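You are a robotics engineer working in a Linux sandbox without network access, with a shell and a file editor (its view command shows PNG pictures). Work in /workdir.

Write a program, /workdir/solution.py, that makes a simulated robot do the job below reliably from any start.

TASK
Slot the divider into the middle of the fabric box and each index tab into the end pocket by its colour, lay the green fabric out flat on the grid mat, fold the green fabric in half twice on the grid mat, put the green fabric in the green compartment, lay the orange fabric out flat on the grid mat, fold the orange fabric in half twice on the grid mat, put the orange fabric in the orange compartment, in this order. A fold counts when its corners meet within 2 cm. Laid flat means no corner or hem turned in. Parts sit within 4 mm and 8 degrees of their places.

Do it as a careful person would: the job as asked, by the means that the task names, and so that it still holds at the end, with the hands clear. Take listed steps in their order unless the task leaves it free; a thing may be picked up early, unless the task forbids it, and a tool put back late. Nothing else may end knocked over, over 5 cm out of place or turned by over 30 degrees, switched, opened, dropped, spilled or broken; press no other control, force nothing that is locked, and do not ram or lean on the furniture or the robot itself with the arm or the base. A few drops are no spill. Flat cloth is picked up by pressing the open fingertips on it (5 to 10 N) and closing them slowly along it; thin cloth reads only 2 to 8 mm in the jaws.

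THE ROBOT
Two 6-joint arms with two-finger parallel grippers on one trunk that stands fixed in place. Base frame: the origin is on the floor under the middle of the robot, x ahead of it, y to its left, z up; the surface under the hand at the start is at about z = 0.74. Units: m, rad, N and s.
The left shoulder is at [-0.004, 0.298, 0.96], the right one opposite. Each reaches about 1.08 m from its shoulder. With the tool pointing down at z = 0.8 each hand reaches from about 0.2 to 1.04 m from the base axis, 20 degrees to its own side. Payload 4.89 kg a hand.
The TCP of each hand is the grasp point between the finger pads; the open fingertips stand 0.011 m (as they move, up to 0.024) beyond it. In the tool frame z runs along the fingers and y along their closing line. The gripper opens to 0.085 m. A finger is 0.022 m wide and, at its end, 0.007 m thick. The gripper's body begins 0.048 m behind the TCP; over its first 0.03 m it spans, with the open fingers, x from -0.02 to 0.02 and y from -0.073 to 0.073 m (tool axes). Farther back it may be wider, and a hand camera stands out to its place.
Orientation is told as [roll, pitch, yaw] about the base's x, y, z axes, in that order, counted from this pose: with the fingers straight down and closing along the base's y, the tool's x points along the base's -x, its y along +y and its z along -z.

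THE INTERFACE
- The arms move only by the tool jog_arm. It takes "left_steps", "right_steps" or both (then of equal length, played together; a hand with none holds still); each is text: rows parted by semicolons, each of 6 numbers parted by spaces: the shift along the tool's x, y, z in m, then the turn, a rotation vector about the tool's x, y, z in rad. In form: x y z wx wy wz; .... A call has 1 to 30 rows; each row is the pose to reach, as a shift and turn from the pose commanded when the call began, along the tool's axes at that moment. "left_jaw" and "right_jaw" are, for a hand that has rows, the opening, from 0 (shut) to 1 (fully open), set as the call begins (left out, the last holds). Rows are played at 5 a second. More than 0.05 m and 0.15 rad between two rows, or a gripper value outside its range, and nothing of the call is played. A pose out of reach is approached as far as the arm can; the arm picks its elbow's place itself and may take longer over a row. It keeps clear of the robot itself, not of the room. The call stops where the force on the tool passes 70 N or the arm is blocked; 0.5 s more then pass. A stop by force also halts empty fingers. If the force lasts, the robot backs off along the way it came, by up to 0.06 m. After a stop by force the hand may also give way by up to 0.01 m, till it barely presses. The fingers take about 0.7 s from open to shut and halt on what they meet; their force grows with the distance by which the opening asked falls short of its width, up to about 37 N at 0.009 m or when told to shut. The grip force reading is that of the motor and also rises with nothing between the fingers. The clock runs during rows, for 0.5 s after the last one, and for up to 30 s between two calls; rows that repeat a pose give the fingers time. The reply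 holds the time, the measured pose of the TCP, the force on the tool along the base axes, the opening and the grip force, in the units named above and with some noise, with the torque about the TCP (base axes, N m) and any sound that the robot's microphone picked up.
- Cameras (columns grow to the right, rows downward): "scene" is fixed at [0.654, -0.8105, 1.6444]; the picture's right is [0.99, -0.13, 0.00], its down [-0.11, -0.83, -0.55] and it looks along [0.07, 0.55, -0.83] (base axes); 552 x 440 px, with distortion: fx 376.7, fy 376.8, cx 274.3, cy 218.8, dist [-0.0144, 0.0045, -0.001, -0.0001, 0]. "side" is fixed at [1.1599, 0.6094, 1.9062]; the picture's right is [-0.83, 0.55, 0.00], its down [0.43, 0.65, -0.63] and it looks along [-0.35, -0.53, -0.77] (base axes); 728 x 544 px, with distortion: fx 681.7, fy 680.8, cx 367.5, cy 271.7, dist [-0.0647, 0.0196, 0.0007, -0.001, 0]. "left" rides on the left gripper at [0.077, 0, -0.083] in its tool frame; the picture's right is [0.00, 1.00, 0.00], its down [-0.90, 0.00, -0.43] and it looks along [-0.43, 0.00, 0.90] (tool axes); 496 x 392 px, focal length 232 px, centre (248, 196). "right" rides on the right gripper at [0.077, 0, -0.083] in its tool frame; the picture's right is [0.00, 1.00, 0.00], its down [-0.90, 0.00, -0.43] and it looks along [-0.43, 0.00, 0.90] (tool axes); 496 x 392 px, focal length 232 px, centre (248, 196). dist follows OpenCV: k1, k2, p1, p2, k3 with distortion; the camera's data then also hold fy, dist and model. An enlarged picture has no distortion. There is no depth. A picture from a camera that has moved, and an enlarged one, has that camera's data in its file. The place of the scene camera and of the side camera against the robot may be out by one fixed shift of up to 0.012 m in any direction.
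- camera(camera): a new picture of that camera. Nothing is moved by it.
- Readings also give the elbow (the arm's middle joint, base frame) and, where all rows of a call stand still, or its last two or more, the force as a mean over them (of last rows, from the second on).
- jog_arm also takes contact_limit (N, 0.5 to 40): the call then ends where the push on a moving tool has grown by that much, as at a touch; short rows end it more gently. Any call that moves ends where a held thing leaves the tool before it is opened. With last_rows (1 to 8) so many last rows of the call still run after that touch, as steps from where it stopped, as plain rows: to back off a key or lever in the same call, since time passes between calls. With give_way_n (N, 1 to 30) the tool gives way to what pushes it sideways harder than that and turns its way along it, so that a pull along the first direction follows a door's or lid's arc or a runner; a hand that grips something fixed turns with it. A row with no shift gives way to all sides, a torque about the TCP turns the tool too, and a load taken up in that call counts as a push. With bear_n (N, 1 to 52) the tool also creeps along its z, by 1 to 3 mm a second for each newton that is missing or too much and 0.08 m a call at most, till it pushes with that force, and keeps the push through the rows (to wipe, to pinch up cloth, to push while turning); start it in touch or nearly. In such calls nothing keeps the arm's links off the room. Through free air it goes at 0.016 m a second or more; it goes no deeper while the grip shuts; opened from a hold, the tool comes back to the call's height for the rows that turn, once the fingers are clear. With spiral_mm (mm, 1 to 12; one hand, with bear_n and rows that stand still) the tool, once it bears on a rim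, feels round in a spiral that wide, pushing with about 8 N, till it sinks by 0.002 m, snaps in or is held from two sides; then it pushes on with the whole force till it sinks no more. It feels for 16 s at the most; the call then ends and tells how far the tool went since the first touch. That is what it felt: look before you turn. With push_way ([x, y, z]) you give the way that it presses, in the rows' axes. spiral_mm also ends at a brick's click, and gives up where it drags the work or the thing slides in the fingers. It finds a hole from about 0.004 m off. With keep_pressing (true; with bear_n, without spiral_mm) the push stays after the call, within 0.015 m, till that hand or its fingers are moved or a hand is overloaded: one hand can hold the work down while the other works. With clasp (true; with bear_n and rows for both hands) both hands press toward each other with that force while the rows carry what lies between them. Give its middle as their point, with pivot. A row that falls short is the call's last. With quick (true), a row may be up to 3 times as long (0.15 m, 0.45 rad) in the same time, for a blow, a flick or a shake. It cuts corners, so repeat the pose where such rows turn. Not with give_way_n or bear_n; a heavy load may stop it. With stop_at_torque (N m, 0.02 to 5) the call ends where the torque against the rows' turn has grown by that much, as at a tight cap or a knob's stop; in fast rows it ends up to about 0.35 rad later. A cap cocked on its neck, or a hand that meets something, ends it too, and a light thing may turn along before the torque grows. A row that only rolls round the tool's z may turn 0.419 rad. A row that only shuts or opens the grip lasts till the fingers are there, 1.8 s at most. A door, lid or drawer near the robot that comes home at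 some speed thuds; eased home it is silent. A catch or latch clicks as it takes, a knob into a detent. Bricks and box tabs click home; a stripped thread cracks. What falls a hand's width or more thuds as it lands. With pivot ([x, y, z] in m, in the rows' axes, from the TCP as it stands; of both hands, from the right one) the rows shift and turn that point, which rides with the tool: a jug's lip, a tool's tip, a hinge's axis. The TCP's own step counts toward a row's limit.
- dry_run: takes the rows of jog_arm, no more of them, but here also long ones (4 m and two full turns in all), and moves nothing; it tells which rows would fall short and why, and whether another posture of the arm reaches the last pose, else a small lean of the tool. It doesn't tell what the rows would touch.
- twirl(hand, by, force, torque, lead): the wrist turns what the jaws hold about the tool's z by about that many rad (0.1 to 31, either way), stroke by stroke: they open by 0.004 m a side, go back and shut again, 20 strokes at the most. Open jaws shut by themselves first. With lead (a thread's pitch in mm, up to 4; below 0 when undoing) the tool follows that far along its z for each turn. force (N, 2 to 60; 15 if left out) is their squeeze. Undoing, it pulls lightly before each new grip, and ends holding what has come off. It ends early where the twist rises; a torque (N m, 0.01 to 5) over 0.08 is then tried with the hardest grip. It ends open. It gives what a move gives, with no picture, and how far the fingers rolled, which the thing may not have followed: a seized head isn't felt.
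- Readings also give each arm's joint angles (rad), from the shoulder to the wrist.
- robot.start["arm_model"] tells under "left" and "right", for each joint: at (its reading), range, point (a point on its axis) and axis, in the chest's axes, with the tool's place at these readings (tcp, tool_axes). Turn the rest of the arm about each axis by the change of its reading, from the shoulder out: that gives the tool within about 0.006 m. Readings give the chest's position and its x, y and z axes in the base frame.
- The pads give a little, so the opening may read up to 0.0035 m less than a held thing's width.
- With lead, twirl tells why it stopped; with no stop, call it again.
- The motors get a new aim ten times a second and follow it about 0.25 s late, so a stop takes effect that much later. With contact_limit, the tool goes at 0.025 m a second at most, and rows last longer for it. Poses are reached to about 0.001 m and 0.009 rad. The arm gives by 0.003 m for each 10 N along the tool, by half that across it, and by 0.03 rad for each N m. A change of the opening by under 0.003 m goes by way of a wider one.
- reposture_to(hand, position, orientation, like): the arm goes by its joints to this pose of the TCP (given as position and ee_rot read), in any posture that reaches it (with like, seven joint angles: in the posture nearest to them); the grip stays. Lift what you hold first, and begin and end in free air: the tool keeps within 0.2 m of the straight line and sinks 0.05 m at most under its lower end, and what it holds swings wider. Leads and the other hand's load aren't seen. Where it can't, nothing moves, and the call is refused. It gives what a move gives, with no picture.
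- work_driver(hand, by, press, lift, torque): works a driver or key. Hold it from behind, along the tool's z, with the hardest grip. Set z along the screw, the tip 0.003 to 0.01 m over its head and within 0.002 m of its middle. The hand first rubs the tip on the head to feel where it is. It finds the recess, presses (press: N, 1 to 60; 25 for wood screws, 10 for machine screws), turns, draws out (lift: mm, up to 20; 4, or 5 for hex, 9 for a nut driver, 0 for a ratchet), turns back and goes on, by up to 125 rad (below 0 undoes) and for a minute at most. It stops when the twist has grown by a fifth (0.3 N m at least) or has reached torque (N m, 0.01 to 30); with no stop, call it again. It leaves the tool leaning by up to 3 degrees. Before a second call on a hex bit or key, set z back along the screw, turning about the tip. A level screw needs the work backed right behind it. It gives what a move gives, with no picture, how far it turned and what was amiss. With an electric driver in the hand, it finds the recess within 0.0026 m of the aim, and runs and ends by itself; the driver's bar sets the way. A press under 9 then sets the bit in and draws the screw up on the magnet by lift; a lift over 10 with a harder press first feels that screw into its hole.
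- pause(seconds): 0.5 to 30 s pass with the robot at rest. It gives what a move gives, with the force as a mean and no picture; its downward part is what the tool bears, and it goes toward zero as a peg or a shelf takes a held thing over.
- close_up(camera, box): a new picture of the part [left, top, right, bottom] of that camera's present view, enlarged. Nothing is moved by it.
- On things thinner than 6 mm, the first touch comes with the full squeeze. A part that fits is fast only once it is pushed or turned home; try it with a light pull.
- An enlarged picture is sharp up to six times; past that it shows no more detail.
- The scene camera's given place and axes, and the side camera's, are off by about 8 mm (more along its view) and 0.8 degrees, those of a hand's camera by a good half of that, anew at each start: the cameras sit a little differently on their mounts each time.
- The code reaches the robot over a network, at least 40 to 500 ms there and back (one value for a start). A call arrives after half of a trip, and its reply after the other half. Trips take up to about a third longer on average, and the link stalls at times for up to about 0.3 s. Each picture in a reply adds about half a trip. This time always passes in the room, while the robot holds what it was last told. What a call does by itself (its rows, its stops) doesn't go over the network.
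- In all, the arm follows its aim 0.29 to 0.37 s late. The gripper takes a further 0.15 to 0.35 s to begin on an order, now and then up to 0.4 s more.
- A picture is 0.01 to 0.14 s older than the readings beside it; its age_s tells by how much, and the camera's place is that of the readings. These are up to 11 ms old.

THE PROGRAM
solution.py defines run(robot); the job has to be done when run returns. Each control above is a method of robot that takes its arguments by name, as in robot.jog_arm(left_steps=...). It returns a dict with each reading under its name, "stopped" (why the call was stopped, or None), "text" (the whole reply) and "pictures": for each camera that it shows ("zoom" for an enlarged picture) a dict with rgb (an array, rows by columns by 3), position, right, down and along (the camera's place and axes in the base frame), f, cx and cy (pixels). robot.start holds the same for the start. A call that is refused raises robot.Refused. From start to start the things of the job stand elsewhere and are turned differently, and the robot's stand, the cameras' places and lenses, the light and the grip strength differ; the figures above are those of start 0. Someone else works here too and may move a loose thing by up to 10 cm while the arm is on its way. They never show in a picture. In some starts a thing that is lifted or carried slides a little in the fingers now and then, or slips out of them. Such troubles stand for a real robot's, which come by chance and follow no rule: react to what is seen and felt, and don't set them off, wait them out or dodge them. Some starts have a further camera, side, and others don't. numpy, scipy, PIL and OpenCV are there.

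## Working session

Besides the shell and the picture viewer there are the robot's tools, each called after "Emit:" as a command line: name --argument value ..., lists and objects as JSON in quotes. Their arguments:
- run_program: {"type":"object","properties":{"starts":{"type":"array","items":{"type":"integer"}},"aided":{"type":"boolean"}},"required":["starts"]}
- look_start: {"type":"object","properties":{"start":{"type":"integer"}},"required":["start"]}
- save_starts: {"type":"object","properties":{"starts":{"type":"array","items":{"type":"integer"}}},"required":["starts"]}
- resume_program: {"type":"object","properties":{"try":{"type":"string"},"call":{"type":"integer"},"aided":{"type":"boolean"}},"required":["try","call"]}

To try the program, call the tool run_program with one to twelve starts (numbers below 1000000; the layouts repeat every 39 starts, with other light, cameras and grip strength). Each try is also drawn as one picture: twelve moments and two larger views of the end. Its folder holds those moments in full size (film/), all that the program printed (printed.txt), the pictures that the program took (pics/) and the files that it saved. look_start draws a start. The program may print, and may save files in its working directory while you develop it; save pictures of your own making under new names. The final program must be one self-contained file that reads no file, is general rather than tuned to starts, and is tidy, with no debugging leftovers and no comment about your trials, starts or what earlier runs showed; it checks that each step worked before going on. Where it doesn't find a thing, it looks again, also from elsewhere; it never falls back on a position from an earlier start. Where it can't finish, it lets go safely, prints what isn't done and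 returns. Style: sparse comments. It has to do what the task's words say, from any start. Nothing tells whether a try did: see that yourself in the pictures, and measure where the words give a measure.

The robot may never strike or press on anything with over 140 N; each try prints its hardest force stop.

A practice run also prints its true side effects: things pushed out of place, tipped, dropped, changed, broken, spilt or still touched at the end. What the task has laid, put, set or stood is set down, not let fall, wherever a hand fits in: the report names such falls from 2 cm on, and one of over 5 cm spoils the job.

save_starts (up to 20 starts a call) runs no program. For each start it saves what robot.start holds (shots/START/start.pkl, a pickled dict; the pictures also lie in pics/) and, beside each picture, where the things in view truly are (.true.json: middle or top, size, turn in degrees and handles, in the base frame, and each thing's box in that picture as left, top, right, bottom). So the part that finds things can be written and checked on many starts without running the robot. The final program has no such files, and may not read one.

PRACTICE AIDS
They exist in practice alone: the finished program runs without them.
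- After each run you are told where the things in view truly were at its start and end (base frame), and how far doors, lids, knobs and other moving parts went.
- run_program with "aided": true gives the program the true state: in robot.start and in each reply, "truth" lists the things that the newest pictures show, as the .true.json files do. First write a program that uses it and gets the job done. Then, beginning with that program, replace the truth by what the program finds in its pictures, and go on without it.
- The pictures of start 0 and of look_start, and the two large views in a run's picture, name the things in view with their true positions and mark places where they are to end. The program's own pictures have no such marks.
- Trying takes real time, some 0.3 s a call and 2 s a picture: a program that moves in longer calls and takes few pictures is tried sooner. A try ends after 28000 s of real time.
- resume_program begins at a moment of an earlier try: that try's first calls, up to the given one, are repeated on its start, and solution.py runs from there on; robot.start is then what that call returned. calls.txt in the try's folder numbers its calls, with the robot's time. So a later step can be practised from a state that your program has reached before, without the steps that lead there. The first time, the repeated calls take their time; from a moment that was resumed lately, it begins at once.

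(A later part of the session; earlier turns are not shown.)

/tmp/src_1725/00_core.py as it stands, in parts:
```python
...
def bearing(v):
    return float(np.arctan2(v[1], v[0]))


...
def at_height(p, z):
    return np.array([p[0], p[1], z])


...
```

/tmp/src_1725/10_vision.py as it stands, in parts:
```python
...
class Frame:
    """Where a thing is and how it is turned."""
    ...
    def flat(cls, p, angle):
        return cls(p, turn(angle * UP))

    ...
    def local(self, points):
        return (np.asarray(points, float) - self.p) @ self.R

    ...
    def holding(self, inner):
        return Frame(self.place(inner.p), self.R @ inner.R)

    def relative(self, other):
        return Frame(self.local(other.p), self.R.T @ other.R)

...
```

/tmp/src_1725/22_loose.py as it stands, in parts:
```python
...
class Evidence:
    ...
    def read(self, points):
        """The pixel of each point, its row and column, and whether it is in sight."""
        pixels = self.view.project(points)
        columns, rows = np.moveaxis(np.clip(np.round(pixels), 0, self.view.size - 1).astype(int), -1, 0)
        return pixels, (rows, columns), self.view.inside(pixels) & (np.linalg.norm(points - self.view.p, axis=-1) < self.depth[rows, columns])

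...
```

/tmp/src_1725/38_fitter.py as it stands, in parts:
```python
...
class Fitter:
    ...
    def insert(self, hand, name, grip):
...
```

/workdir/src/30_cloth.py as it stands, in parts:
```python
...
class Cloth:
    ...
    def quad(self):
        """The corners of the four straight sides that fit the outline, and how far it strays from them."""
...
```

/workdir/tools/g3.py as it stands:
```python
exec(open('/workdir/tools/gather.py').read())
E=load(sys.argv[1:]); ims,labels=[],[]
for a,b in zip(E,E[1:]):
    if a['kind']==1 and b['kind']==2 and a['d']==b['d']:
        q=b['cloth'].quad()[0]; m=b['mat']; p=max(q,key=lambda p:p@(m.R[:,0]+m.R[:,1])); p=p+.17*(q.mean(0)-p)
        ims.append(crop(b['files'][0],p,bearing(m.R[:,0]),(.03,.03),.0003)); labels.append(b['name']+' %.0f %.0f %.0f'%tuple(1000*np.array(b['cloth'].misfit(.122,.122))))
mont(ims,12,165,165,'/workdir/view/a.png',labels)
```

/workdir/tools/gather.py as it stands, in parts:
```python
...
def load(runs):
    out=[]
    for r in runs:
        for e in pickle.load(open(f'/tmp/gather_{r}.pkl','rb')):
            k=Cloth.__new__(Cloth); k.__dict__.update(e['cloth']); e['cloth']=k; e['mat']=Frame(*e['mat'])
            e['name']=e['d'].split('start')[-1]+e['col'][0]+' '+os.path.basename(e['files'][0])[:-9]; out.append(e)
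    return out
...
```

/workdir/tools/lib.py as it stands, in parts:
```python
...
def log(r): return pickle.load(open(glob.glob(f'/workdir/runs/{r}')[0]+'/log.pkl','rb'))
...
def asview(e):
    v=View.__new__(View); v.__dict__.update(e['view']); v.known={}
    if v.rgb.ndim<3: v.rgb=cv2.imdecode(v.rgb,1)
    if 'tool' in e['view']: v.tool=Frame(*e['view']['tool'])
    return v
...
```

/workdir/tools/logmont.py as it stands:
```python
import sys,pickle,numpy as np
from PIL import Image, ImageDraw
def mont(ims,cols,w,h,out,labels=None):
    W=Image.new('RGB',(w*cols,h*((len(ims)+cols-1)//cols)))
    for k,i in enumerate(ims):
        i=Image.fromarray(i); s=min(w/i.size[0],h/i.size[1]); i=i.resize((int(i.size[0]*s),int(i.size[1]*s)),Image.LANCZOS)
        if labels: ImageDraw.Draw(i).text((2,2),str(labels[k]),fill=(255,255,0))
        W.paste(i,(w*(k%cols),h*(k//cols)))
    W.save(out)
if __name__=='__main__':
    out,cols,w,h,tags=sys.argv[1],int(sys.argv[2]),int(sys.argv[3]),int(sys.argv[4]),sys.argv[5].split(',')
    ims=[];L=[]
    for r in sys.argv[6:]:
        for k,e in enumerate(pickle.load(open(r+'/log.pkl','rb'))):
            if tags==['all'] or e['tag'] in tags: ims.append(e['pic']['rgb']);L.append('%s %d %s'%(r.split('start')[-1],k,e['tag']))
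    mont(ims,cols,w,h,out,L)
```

View /workdir/view/a.png

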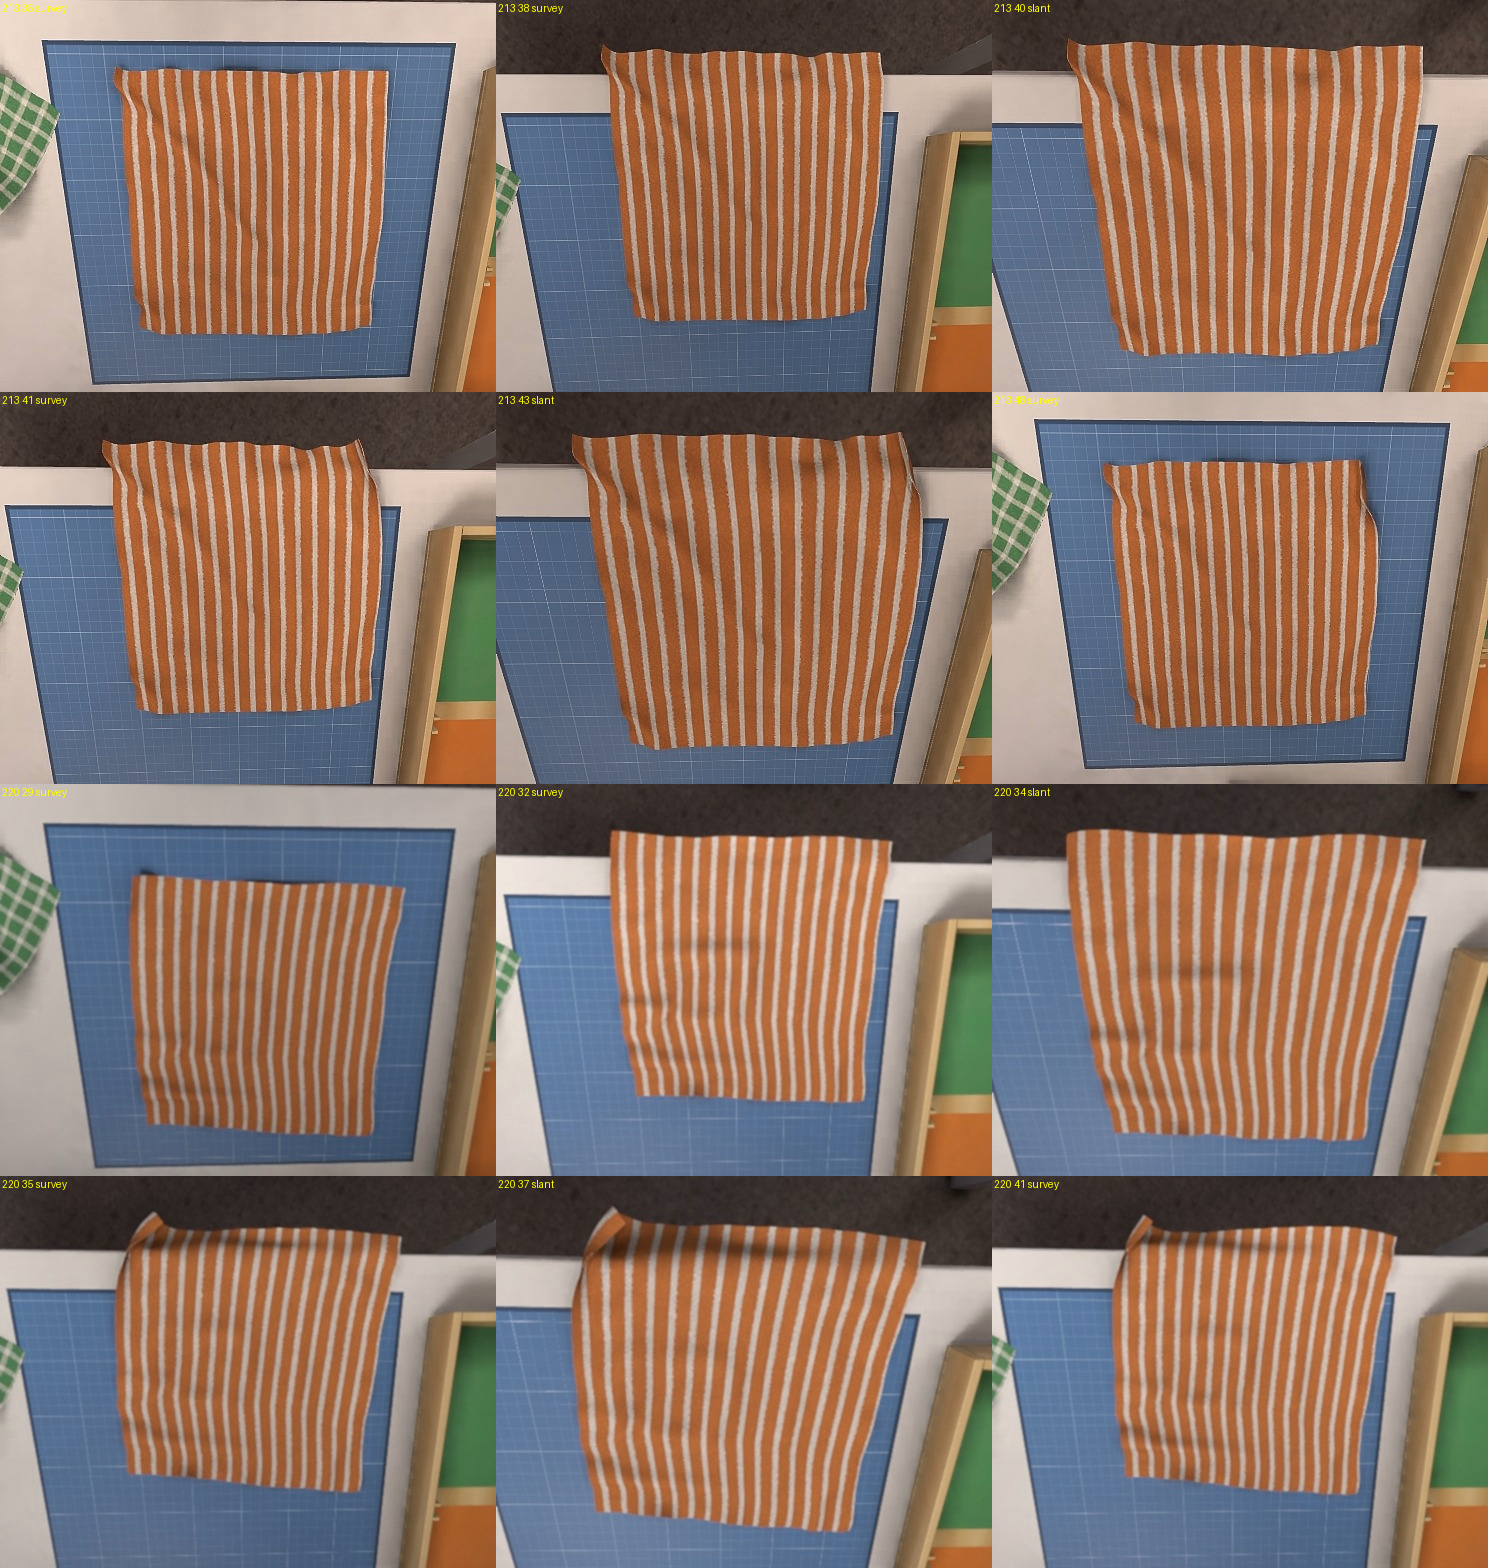

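```bash
cd /workdir; cat tools/g1.py; python tools/g1.py 034 | tail -3; sed -n 1,300p src/30_cloth.py | grep -n 'def \|^class ' ; sed -n '/def quad/,/def is_flat/p' src/30_cloth.py
```

```text
exec(open('/workdir/tools/gather.py').read())
import subprocess
if sys.argv[1]=='one':
    pickle.dump(one(sys.argv[2]),open('/tmp/g_'+os.path.basename(sys.argv[2])+'.pkl','wb'))
else:
    for r in sys.argv[1:]:
        ds=sorted(glob.glob(f'/workdir/runs/{r}_*'))
        subprocess.run('xargs -P 6 -n 1 python /workdir/tools/g1.py one',input='\n'.join(ds).encode(),shell=True,env=dict(os.environ,OMP_NUM_THREADS='1',OPENBLAS_NUM_THREADS='1'))
        pickle.dump(sum([pickle.load(open('/tmp/g_'+os.path.basename(d)+'.pkl','rb')) for d in ds],[]),open(f'/tmp/gather_{r}.pkl','wb'))
15:def dyed(view, colour):
22:def cloth_mask(view, colour, near, allowed=True):
33:def fit_line(points):
40:def crossing(first, second):
45:class Corner:
48:    def __init__(self, tip, inward, index, missing=0.0, merit=0.0):
51:    def side(self, sense):
60:class Cloth:
63:    def __init__(self, view, colour, near, half=0.27, free=None):
80:    def read_weave(self, view):
92:    def evenness(self, tip, first, second):
98:    def stretch(self, first, last):
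101:    def find_corners(self):
127:    def spot(self, index):
132:    def add_relief(self, views, mat):
146:    def under(self, point, closing):
153:    def spots(self):
181:    def share_hem(self, first, second):
188:    def quad(self):
202:    def peak(self):
207:    def tip(self, corner):
217:    def flaws(self):
241:    def is_square(self):
245:    def misfit(self, length, width):
252:    def faults(self):
255:    def roughness(self, limits=SMOOTH):
259:    def is_flat(self, limits):
262:    def staggers(self):
271:    def breadth(self):
278:    def fits(self, shape, leeway=0.0):
283:class Contents:
286:    def __init__(self, view, colour, floor):
299:    def is_neat(self):
    def quad(self):
        """The corners of the four straight sides that fit the outline, and how far it strays from them."""
        points = cv2.boxPoints(cv2.minAreaRect(self.edge[:, :2].astype(np.float32)))
        points = np.column_stack([points, np.full(4, self.edge[0, 2])])
        lines = []
        for a, b in zip(points, np.roll(points, -1, 0)):
            off = np.abs(np.cross(self.edge - a, unit(b - a))[:, 2])
            share = (self.edge - a) @ (b - a) / norm(b - a) ** 2
            side = self.edge[(off < 0.035) & (np.abs(share - 0.5) < 0.4)]
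            lines.append(fit_line(side if len(side) > 20 else np.array([a, b])))
        points = np.array([crossing(a, b) for a, b in zip(lines, lines[1:] + lines[:1])])
        stray = np.min([np.abs(np.cross(self.edge - p, along)[:, 2]) for p, along in lines], axis=0).max()
        return points, max(stray, np.linalg.norm(self.edge[:, None] - points, axis=2).min(0).max() - 0.003)

    def peak(self):
        """How high the cloth stands at the most, specks aside."""
        inside = sample(morph(self.mask, cv2.MORPH_ERODE, 4), self.chart.cell(self.map.points), 0)
        return np.percentile(self.height[inside], 99.5)

    def tip(self, corner):
        """How much of a corner is missing, going by the hems next to it, and how high it stands."""
        gaps = np.linalg.norm(self.edge - corner, axis=1)
        i = int(gaps.argmin())
        lines = [fit_line(self.edge[self.stretch(i + a, i + b)]) for a, b in ((-55, -16), (16, 55))]
        ear = np.linalg.norm(self.edge[self.stretch(i - 16, i + 17)] - crossing(*lines), axis=1).min()
        inside = sample(morph(self.mask, cv2.MORPH_ERODE, 2), self.chart.cell(self.map.points), 0)
        heights = self.height[inside & (np.linalg.norm(self.map.points - self.edge[i], axis=2) < 0.025)]
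        return np.clip(ear, gaps[i] - 0.008, gaps[i] + 0.009), np.percentile(heights, 90) if len(heights) else 0.0

    def flaws(self):
        """Ridges and turned-in places near the rim, worst first, each with its inner foot and the way out."""
        corners, found = self.quad()[0], []
        depths, middle = np.arange(0.0, 0.13, 0.002), corners.mean(0)
        for a, b in zip(corners, np.roll(corners, -1, 0)):
            along, out = unit(b - a), np.cross(unit(b - a), UP)
            stations = [(a + along * s, out * np.sign(out @ (a - middle))) for s in np.linspace(0.02, norm(b - a) - 0.02, 7)]
            for k, (point, outward) in enumerate([(a, unit(a - middle))] + stations):
                strip = point - depths[:, None, None] * outward + np.linspace(-0.008, 0.008, 5)[:, None] * np.cross(UP, outward)
                on = sample(self.mask, self.chart.cell(strip), 0)
                heights = (sample(self.height, self.map.cell(strip)) * on).mean(1)
                gap = int(on[:, 2].argmax())
                top = int(heights[:38].argmax())
                first = min(max(top + 4, 2 * gap + 2), 45)
                rough = np.array([heights[i:i + 8].max() for i in range(first, 52)])
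                foot = first + int((np.maximum(rough, 0.004) + 0.0001 * np.arange(len(rough))).argmin())
                size = (heights[top] - 1.5 * max(rough[foot - first] - 0.003, 0)) * (1.0 if k in (1, 7) else 0.8)
                missing = depths[gap] if k else self.tip(a)[0]
                size += (0.7 if k else 2.0) * max(missing - 0.004, 0)
                rims = [i for i in range(gap + 1, top - 5) if heights[i:i + 4].max() < 0.0045 and on[i:i + 4].all() and foot - i < 28 and heights[top] > 0.006]
                if on[foot:foot + 8].all():
                    found.append(Flaw(size, point - depths[foot] * outward, outward, depths[foot - rims[-1] - 4] if rims else 0.0, point, missing))
        return sorted(found, key=lambda flaw: -flaw.size)

    def is_square(self):
        short, long, stray = self.misfit(SIDE, SIDE)
        return self.area > 0.046 and short < 0.065 and long < 0.03 and stray < 0.05

    def misfit(self, length, width):
        """How much the shortest side lacks and the longest has in excess, against a rectangle, and how ragged they are."""
        points, stray = self.quad()
        sides = np.linalg.norm(points - np.roll(points, 1, 0), axis=1)
        excess = sides - np.tile([length, width] if sides[::2].sum() > sides[1::2].sum() else [width, length], 2)
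        return -excess.min(), excess.max(), stray

    def faults(self):
        return Faults(*self.misfit(SIDE, SIDE), *np.max([self.tip(corner) for corner in self.quad()[0]], axis=0), self.peak())

    def roughness(self, limits=SMOOTH):
        """By how much the outline and the relief exceed those of a flat square."""
        return np.maximum(np.subtract(self.faults(), limits), 0).sum()

    def is_flat(self, limits):
```

```bash
cd /workdir; cat tools/gather.py; sed -n '/def staggers/,$p' src/30_cloth.py; ls /tmp/gather_*.pkl; sed -n 1,14p src/30_cloth.py; grep -n 'def holding' -A8 src/00_core.py; grep -n 'def relative' -A5 src/00_core.py
```

```text
__name__='x'
exec(open('/workdir/tools/verify.py').read())
from multiprocessing import Pool
def setup(d):
    fs=sorted(glob.glob(d+'/pics/*_right.png'),key=lambda f:int(os.path.basename(f).split('_')[0]))[1:5]
    vs=[pic(f) for f in fs]; mat=spot_mat(vs[:1]); mat.p[2]=0.742
    w=table_white(vs[0],mat)
    return mat,w
def surveys(d):
    fs=sorted(glob.glob(d+'/pics/*.png'),key=lambda f:(int(os.path.basename(f).split('_')[0]),f))
    num=[int(os.path.basename(f).split('_')[0]) for f in fs]; kind=[f.split('_')[-1][:-4] for f in fs]
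    j=0; out=[]
    while j+3<=len(fs):
        if kind[j:j+3]==['zoom']*3 and num[j+2]-num[j]<=7 and min(np.diff(num[j:j+3]))>1 and json.load(open(fs[j][:-4]+'.json'))['position'][2]>1.12: out.append(fs[j:j+3]); j+=3
        else: j+=1
    return out
def one(d):
    out=[]
    try: mat,w=setup(d)
    except Exception as e: print(d,e); return out
    for t in surveys(d):
        v=pic(t[0]); v.white=w; near=v.on_plane(v.size/2.,.744); ch=Chart(near,(.12,.12),.003)
        col=max(('green','orange'),key=lambda x:ch.draw(v,dyed(v,x)).sum())
        try: c=Cloth(v,col,near); c.quad()
        except Exception as e: continue
        kind=[k for k in range(3) if max(c.misfit(*FOLDED[k][:2]))<(.04,.025,.025)[k]]
        k=Cloth.__new__(Cloth); k.edge,k.seen,k.area,k.middle=c.edge,c.seen,c.area,c.middle
        out.append(dict(d=d,files=t,col=col,kind=kind[0] if kind else None,cloth=k.__dict__,white=w,mat=mat.pose,near=near))
    return out
def load(runs):
    out=[]
    for r in runs:
        for e in pickle.load(open(f'/tmp/gather_{r}.pkl','rb')):
            k=Cloth.__new__(Cloth); k.__dict__.update(e['cloth']); e['cloth']=k; e['mat']=Frame(*e['mat'])
            e['name']=e['d'].split('start')[-1]+e['col'][0]+' '+os.path.basename(e['files'][0])[:-9]; out.append(e)
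    return out
def crop(f,c,ang,half=(.04,.04),step=.00025):
    v=pic(f); ch=Chart(c,half,step,ang)
    im=cv2.remap(v.rgb,v.project(ch.points).astype(np.float32),None,cv2.INTER_CUBIC)[::-1].copy()
    im=np.clip(im*(215./max(np.percentile(im,99),1)),0,255).astype(np.uint8)
    cv2.line(im,(8,im.shape[0]-8),(8+int(.02/step),im.shape[0]-8),(255,0,0),3); return im
    def staggers(self):
        """How far apart the tips of the layers are seen at each corner."""
        corners, found = self.quad()[0], []
        for k, corner in enumerate(corners):
            first, second = (unit(corner - corners[i]) for i in (k - 1, k - 3))
            rim = self.edge[np.argsort(np.linalg.norm(self.edge - corner, axis=1))[:90]]
            found.append(norm(rim[(rim @ (first + 0.33 * second)).argmax()] - rim[(rim @ (second + 0.33 * first)).argmax()]))
        return found

    def breadth(self):
        """The greatest extent across the length; a strip widens where its hems do not meet."""
        corners = self.quad()[0]
        along = unit(max((corners[k + 1] - corners[k] + corners[k - 2] - corners[k - 1] for k in (0, 1)), key=norm))
        u, v, _ = Frame.flat(self.middle, bearing(along)).local(self.edge).T
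        return max(np.ptp(v[np.abs(u - station) < 0.006]) for station in u[::5])

    def fits(self, shape, leeway=0.0):
        measures = np.r_[self.misfit(*shape[:2]), max(self.staggers()), self.breadth()]
        return self.seen.all() and (measures - leeway < shape[2:]).all()


class Contents:
    """A fabric in a compartment of its own colour, told from the floor by its pale threads."""

    def __init__(self, view, colour, floor):
        chart = Chart(floor.p + 0.008 * UP, (0.082, 0.086), 0.001, bearing(floor.R[:, 0]))
        red, blue, _ = view.tones()
        dye = chart.draw(view, -red if colour == 'green' else red)
        pale = (np.abs(dye) < 0.2) & (chart.draw(view, np.abs(blue)) < 0.19) & (cv2.morphologyEx(dye, cv2.MORPH_BLACKHAT, disc(5)) > 0.1)
        patches = blobs(morph(np.pad(morph(pale, cv2.MORPH_OPEN, 1), 20), cv2.MORPH_CLOSE, 10)[20:-20, 20:-20], 1500)
        self.middle, self.sides, self.fill = None, np.zeros(2), 0.0
        if patches:
            hull = cv2.convexHull(outline(patches[0]).astype(np.float32))
            self.middle = chart.points[patches[0]].mean(0)
            self.sides = np.sort(cv2.minAreaRect(hull)[1]) * chart.step
            self.fill = cv2.contourArea(hull) * chart.step ** 2 / self.sides.prod()

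    def is_neat(self):
        return self.sides[0] > 0.088 and 0.108 < self.sides[1] < 0.14 and self.fill > 0.87
/tmp/gather_031.pkl
/tmp/gather_032.pkl
/tmp/gather_033.pkl
/tmp/gather_034.pkl


# ---------------------------------------------------------------- seeing the fabrics

SIDE = 0.245
DEPTH = 0.032
MARGIN = 0.02
EDGE = 0.011
Faults = collections.namedtuple('Faults', 'short long ragged ear curl peak')
Rectangle = collections.namedtuple('Rectangle', 'length width short long ragged stagger breadth')
SMOOTH = Faults(0.015, 0.018, 0.011, 0.0062, 0.010, 0.012)
FLAT = Faults(0.02, 0.018, 0.012, 0.0076, 0.011, 0.013)
```

```bash
cd /workdir; grep -n 'def holding\|def relative' -A3 src/*.py; cat > tools/h2.py <<'E'
exec(open('/workdir/tools/gather.py').read())
E=load(['031','032','033','034'])
def ends(c,mat):
    corners = sorted(c.quad()[0], key=lambda p: p @ mat.R[:, 0])
    edges = [sorted(pair, key=lambda p: p @ mat.R[:, 1]) for pair in (corners[:2], corners[2:])]
    return [Frame.flat(at_height((a + b) / 2, mat.p[2]), bearing(b - a) - np.pi / 2) for a, b in edges]
ext=None; rows=[]
for a,b in zip(E,E[1:]):
    if a['d']!=b['d'] or a['col']!=b['col'] or a['kind']!=0 or b['kind']!=0: continue
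    mat=a['mat']
    if mat.local(a['cloth'].middle)[0]>-.05 and mat.local(b['cloth'].middle)[0]<-.07:
        n,f=ends(a['cloth'],mat); ext=f.relative(n)
        n2,f2=ends(b['cloth'],mat); pn=f2.holding(ext)
        u,v,_=pn.local(b['cloth'].edge).T
        r=[]
        for lo,hi in ((-0.01,0.012),(0.015,0.035)):
            m=(u>lo)&(u<hi); r+=[v[m].max(),v[m].min()]
        u1,v1,_=n.local(a['cloth'].edge).T; m=(u1>0.0)&(u1<.02); 
        fu,fv,_=f2.local(b['cloth'].edge).T; fm=(fu>-.025)&(fu<-.003)
        r+=[v1[m].max(),v1[m].min(),fv[fm].max(),fv[fm].min(),f2.local(pn.p)[1],pn.local(n2.p)[1]]
        rows.append(r)
        if min(r[0],-r[1],r[2],-r[3])<.117 or '034' in a['d']: print(a['d'][-12:-9],b['name'].ljust(10),(1000*np.array(r)).round().astype(int))
rows=np.array(rows)*1000; print(len(rows),rows.mean(0).round(1),rows.std(0).round(1))
E
python tools/h2.py
```

```text
src/10_vision.py:182:    def holding(self, inner):
src/10_vision.py-183-        return Frame(self.place(inner.p), self.R @ inner.R)
src/10_vision.py-184-
src/10_vision.py:185:    def relative(self, other):
src/10_vision.py-186-        return Frame(self.local(other.p), self.R.T @ other.R)
src/10_vision.py-187-
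src/10_vision.py-188-    def inverse(self):
031 200g 296   [ 115 -116  119 -120  123 -119  120 -119    6   -1]
031 200g 582   [ 118 -105  124 -123  124 -123  119 -119   -5   -1]
031 201g 656   [ 116 -119  121 -120  119 -121  114 -123    2    0]
031 201o 820   [ 123 -115  123 -116  121 -119  114 -117   -6    1]
031 202g 182   [ 114 -118  116 -125  117 -122  117 -119    0   -1]
031 204g 194   [ 114 -122  115 -124  121 -119  124 -120    3   -6]
031 204o 411   [ 116 -121  120 -123  123 -119  121 -120   17   -3]
031 205g 241   [ 116 -112  119 -120  121 -119  116 -120  -23   -1]
031 205o 547   [ 115 -124  117 -125  118 -121  119 -120   10   -2]
031 206g 201   [ 118 -111  120 -112  115 -115  119 -115   -7    3]
031 206o 371   [ 112 -115  113 -117  111 -113  113 -116    4   -1]
031 207g 216   [ 117 -108  120 -116  118 -115  116 -117   -8    1]
031 207o 452   [ 113 -116  113 -116  118 -115  115 -116    5   -1]
031 208g 254   [ 113 -124  114 -123  113 -124  115 -121    6    0]
031 210g 208   [ 112 -120  122 -119  117 -125  118 -126  -11    2]
031 210o 460   [ 117 -122  119 -123  121 -121  120 -121    4   -1]
031 211o 626   [ 115 -126  119 -125  119 -124  118 -122   11   -1]
032 141g 152   [ 112 -125  114 -127  116 -125  118 -121   10   -1]
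032 142g 173   [ 119 -111  122 -115  123 -111  116 -119   -7   -1]
032 143g 162   [ 121 -111  122 -122  122 -123  121 -123    5    1]
032 144g 146   [ 114 -124  117 -124  116 -124  120 -120    8   -1]
032 145g 169   [ 110 -116  116 -117  114 -118  116 -119   -7   -1]
032 146g 107   [ 118 -116  121 -117  120 -118  117 -118   -4    0]
032 147g 175   [ 117 -126  119 -129  120 -125  121 -121    2   -3]
032 148g 108   [ 120 -112  121 -112  117 -117  118 -114   -4    5]
032 149g 146   [ 116 -115  117 -118  116 -116  110 -122   -8    0]
032 150g 165   [ 123 -114  126 -115  120 -120  118 -119  -10    7]
032 151g 144   [ 117 -113  118 -114  115 -114  113 -121  -10    2]
033 212g 231   [ 112 -111  114 -117  117 -113  117 -119    2   -3]
033 212o 394   [ 119 -118  117 -121  118 -116  116 -115   11   -2]
033 213g 196   [ 120 -116  120 -119  121 -117  120 -117    0   -2]
033 213o 417   [ 117 -121  120 -120  118 -120  115 -120  -21    1]
033 213o 609   [ 129 -114  128 -118  125 -119  122 -118  -15    3]
033 213o 808   [ 113 -121  117 -123  119 -121  119 -116    1   -1]
033 214o 627   [ 108 -124  123 -122  117 -123  123 -122   -1    0]
033 215g 215   [ 112 -117  119 -120  121 -119  119 -115   14   -1]
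033 216g 373   [ 118 -118  116 -117  119 -118  114 -113   -2   -3]
033 216o 611   [ 112 -113  108 -114  113 -116  115 -118   -1    0]
033 217g 267   [ 116 -122  117 -121  116 -120  118 -117   -2   -1]
033 217o 482   [ 115 -122  113 -122  118 -120  119 -113   22   -2]
033 217o 657   [ 112 -118  116 -119  118 -118  118 -118    8   -1]
033 218g 306   [ 116 -101  121 -117  121 -114  118 -116   -7   -3]
033 219g 183   [ 125 -112  127 -114  122 -118  119 -118   -7    5]
033 220o 458   [ 123 -117  126 -118  122 -120  116 -127   -6    2]
033 221g 181   [ 115 -113  116 -115  116 -113  117 -117    3   -1]
033 221o 371   [ 117 -118  119 -120  118 -117  117 -116   -1   -1]
033 222g 215   [ 116 -120  119 -121  121 -120  119 -118    8   -2]
033 222o 427   [ 131  -95  130 -114  129 -116  122 -117  -13    2]
033 222o 568   [ 119 -102  121 -117  121 -118  120 -117   -3   -2]
033 223g 249   [ 115 -115  117 -119  118 -115  121 -117    4   -1]
033 223o 423   [ 113 -118  119 -118  119 -119  119 -116   -3    2]
034 204o 121   [ 123 -114  124 -119  123 -116  126 -121    9    1]
034 207o 224   [ 115 -111  117 -114  121 -113  115 -116  -11    0]
034 209o 145   [ 125 -115  127 -120  125 -116  118 -119   -2   -1]
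034 210o 268   [ 114 -122  117 -122  119 -119  117 -118   16   -3]
034 213o 238   [ 114 -124  117 -122  116 -123  121 -118   -2    1]
034 213o 289   [ 105 -125  110 -124  105 -123  121 -117   -1    0]
034 214o 191   [ 118 -106  120 -121  118 -120  119 -118   -7   -2]
034 216o 135   [ 106 -122  114 -121  114 -121  115 -119    1   -1]
034 219o 120   [ 121 -118  121 -123  121 -119  122 -123    2   -1]
034 220o 190   [ 124 -121  125 -122  127 -120  125 -118  -11   -1]
034 220o 267   [ 123 -104  124 -113  126 -108  125 -117   -7   -2]
034 220o 319   [ 122 -105  124 -112  127 -108  125 -117   -9   -2]
74 [ 117.2 -116.8  119.6 -119.7  119.4 -118.8  118.6 -118.8   -0.4   -0.4] [4.7 6.3 4.  3.8 3.8 3.8 3.5 2.8 8.2 1.9]
```

```bash
cd /workdir; cat > tools/h3.py <<'E'
import sys; sys.path.insert(0,'/workdir/tools')
from lib import *
ims=[];lab=[]
tags=sys.argv[1].split(',')
for s in (204,207,209,210,214,216,219):
    L=log('034_start%d'%s)
    for t in tags:
        e=[e for e in L if e['tag']==t]
        if e: v=asview(e[0]); im=v.rgb; ims.append(np.clip(im*(225./np.percentile(im,99)),0,255).astype(np.uint8))
        else: ims.append(np.zeros((10,10,3),np.uint8))
        lab.append('%d %s'%(s,t))
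w=min(1500//len(tags),300)
mont(ims,len(tags),w,int(w*.8),'view/a.png',lab)
E
python tools/h3.py clampl0,endl0,openl0,clampr0,endr0,openr0
```

```text
(no output)
```

View /workdir/view/a.png

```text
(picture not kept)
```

```bash
cd /workdir; python tools/g2.py near 034; cat tools/g2.py | head -30
```

```text
7
exec(open('/workdir/tools/gather.py').read())
E=load(sys.argv[2:]); ims,labels=[],[]
def frame(e):
    q=e['cloth'].quad()[0]; a=max((q[1]-q[0]+q[2]-q[3],q[2]-q[1]+q[3]-q[0]),key=norm); a=a*np.sign(a@(e['mat'].R[:,0]-e['mat'].R[:,1]))
    return Frame.flat(q.mean(0),bearing(a))
def widths(e):
    l=frame(e).local(e['cloth'].edge)
    return [np.ptp(l[m,1])*1000 for m in (l[:,0]<-.09,np.abs(l[:,0])<.015,l[:,0]>.09)]
rows=[]
for a,b,c in zip(E,E[1:],E[2:]):
    if a['kind']==0 and b['kind']==1 and c['kind']==1 and a['d']==c['d'] and abs(frame(c).R[:,0]@c['mat'].R[:,0])>.9 and c['mat'].local(c['cloth'].middle)[0]<-.05: rows.append((a,b,c))
rows.sort(key=lambda r:-widths(r[2])[0 if sys.argv[1]=='near' else 2])
print(len(rows))
for a,b,c in rows:
    pass
    for e in (b,c):
        f=frame(e); ims.append(crop(e['files'][0],f.place([-.1 if sys.argv[1]=='near' else .1,.042,0]),bearing(f.R[:,0]),(.035,.028),.0004)); labels.append(e['name']+' %.0f %.0f'%(widths(e)[0 if sys.argv[1]=='near' else 2],1000*e['cloth'].misfit(SIDE,.118)[2]))
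mont(ims,12,165,132,'/workdir/view/a.png',labels)
```

View /workdir/view/a.png

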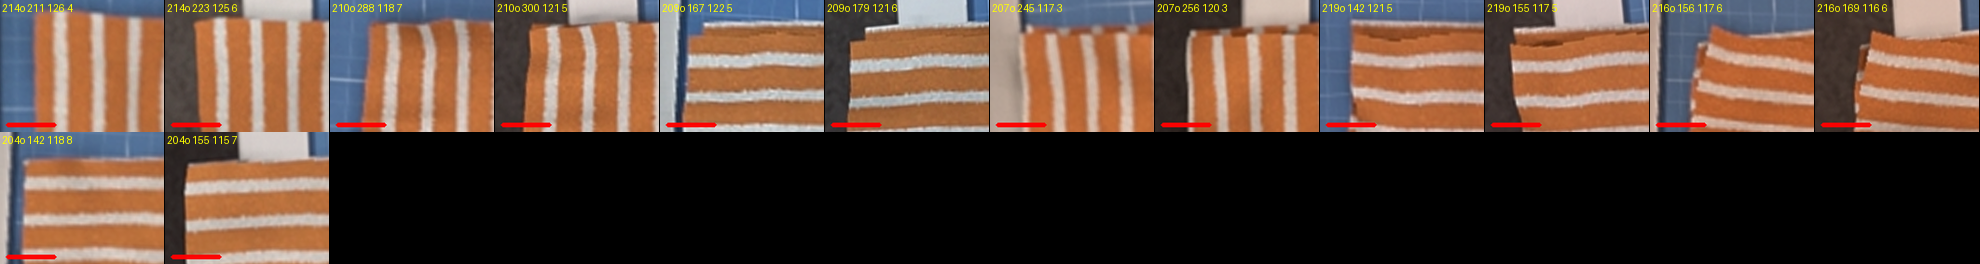

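```bash
cd /workdir; sed -i 's/mont(ims,12,165,132/mont(ims,*((12,165,132) if len(ims)>16 else (6,260,208))/' tools/g2.py; python tools/g2.py far 034; cp view/a.png view/b.png; python tools/h3.py endr1,openr1,oblique,look_in
```

```text
7
```

View /workdir/view/b.png

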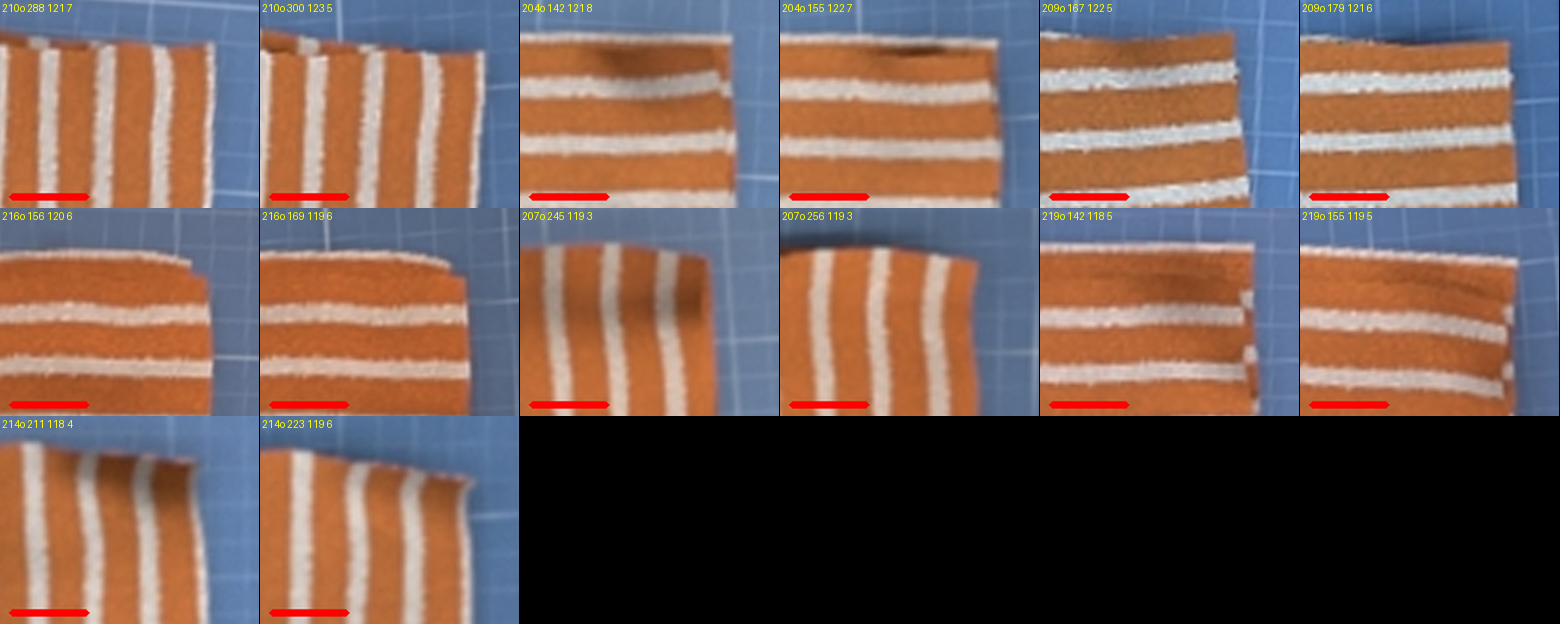

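View /workdir/view/a.png

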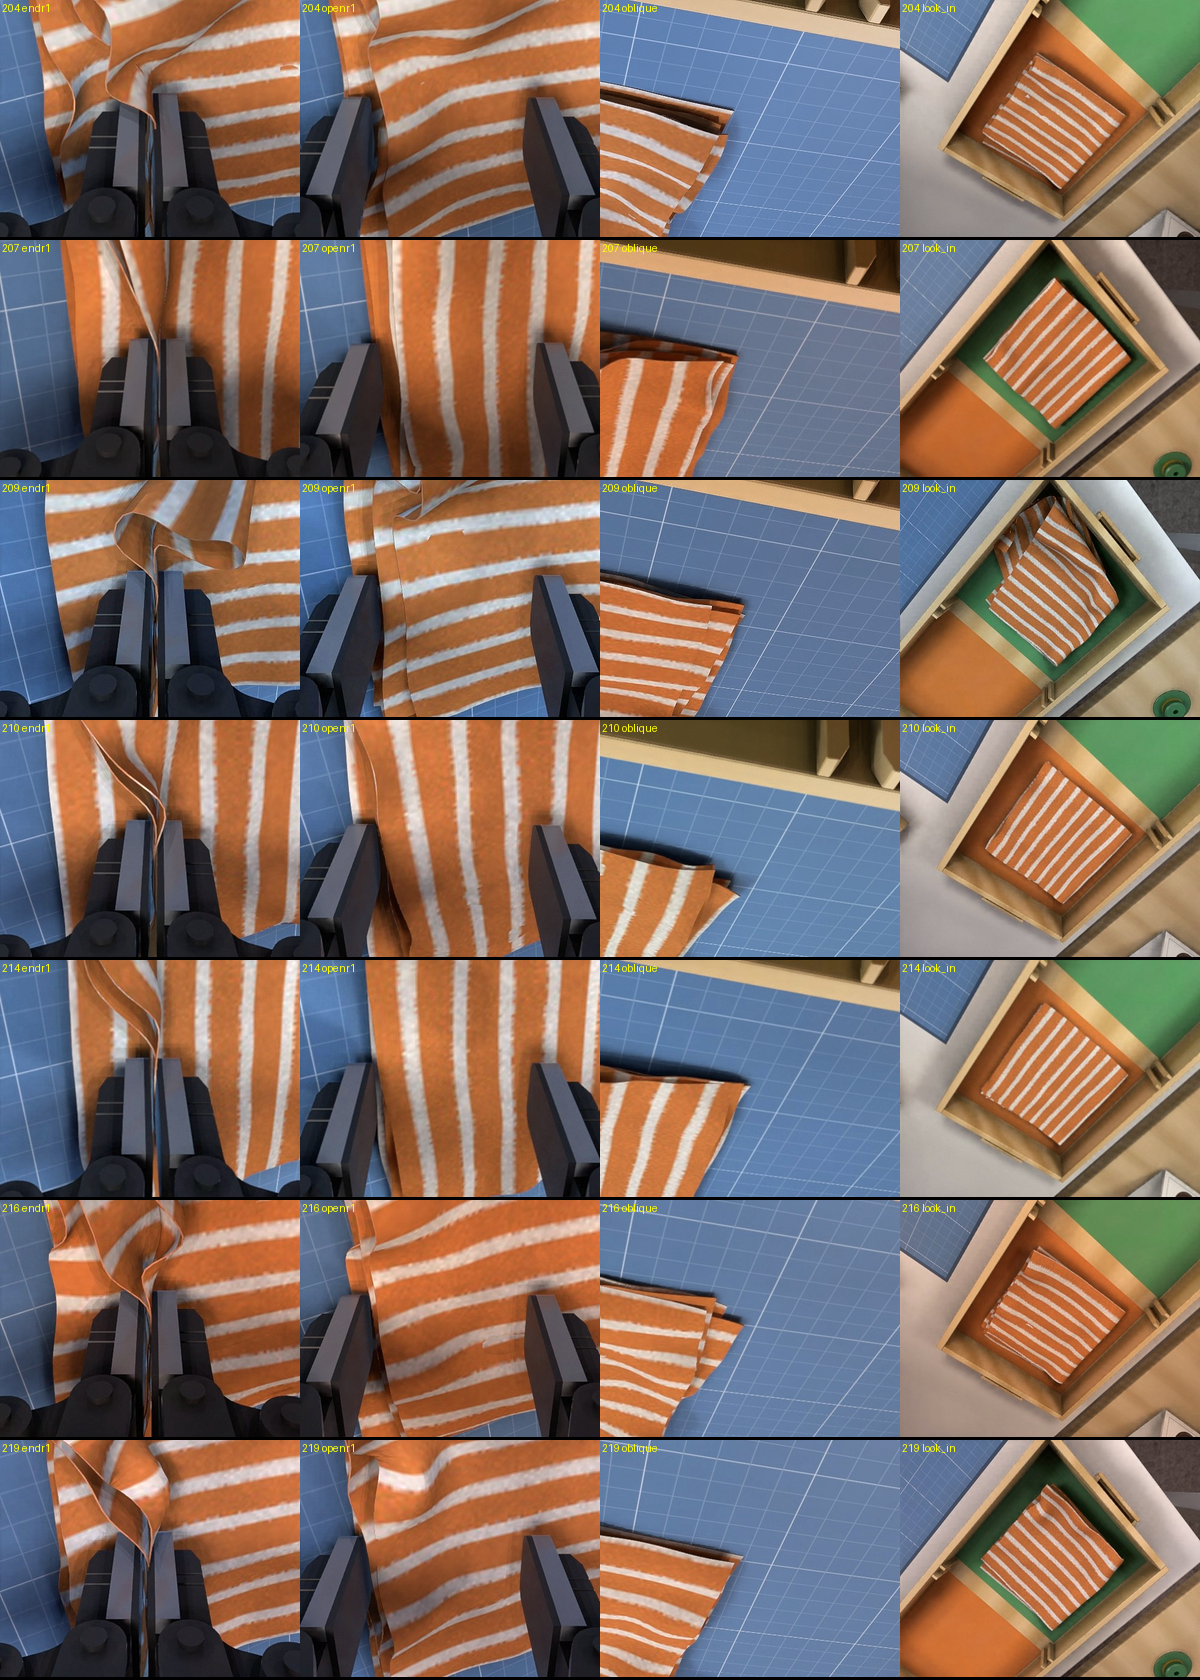

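```bash
cd /workdir; grep -n 'def fold' -A16 /tmp/src_1725/40_fabric.py; grep -n 'def arc' -A7 /tmp/src_1725/40_fabric.py; timeout 60 python tools/g7.py 034 | tail -12; timeout 60 python tools/g3.py 034
```

```text
505:    def fold(self, cloth):
506-        """Takes the jutting end, a sheet's by both corners, and turns it over onto the far end."""
507-        (near, far), clamps, arcs = self.ends(cloth), {}, {}
508-        for hand, side, lane, slack in [('right', -1, 0.0, 0.0)] if self.folds else [('left', 1, 0.09, 0.005), ('right', -1, -0.09, 0.005)]:
509-            clamps[hand] = self.reach_under(hand, side, near.nudged([0, lane, 0, 0, 0, 0]))
510-            arcs[hand] = clamps[hand].arc(far.nudged([-near.local(clamps[hand].lip.p)[0] - slack, lane, 0, 0, 0, 0]))
511-        if not all(self.cell.clear(*pose) for arc in arcs.values() for pose in arc[2:]):
512-            raise Trouble('something is in the way of the fold')
513-        self.clamp(clamps)
514-        self.body.sweep(arcs, 0.07)
515-        self.let_go(0.044)
516-        self.folds += 1
517-
518-    def floor(self):
519-        """The floor of the fabric's compartment, with its second axis pointing away from the mat."""
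520-        box = self.cell.box
521-        away = -box.R[:, 1] * np.sign(box.local(self.mat.p)[1])
52:    def arc(self, goal):
53-        """The poses in which the edge is turned over onto a goal."""
54-        lip, angles = self.lip, np.radians([28, 48, 70, 90, 115, 140, 158, 180])
55-        shares, heights = (1 - np.cos(angles)) / 2, np.maximum(0.4 * norm(goal.p - lip.p) * np.sin(angles), 0.012)
56-        return [self.pitched([lip.p + s * (goal.p - lip.p) + z * UP], unit((1 - s) * lip.R[:, 0] + s * goal.R[:, 0]), pitch)[0][0]
57-                for s, z, pitch in zip(shares, heights, np.interp(angles, [0.2, 2.4], [self.lean, -0.35]))]
58-
59-    def hoist(self):
over hem [-1, 0, 1, 1, 5, 8, 8]
over mid [0, 1, 1, 2, 3, 4, 5]
over crease [0, 0, 2, 4, 4, 5, 6]
out hem [0, 0, 1, 1, 2, 8, 8]
out crease [0, 0, 0, 1, 1, 1, 2]
```

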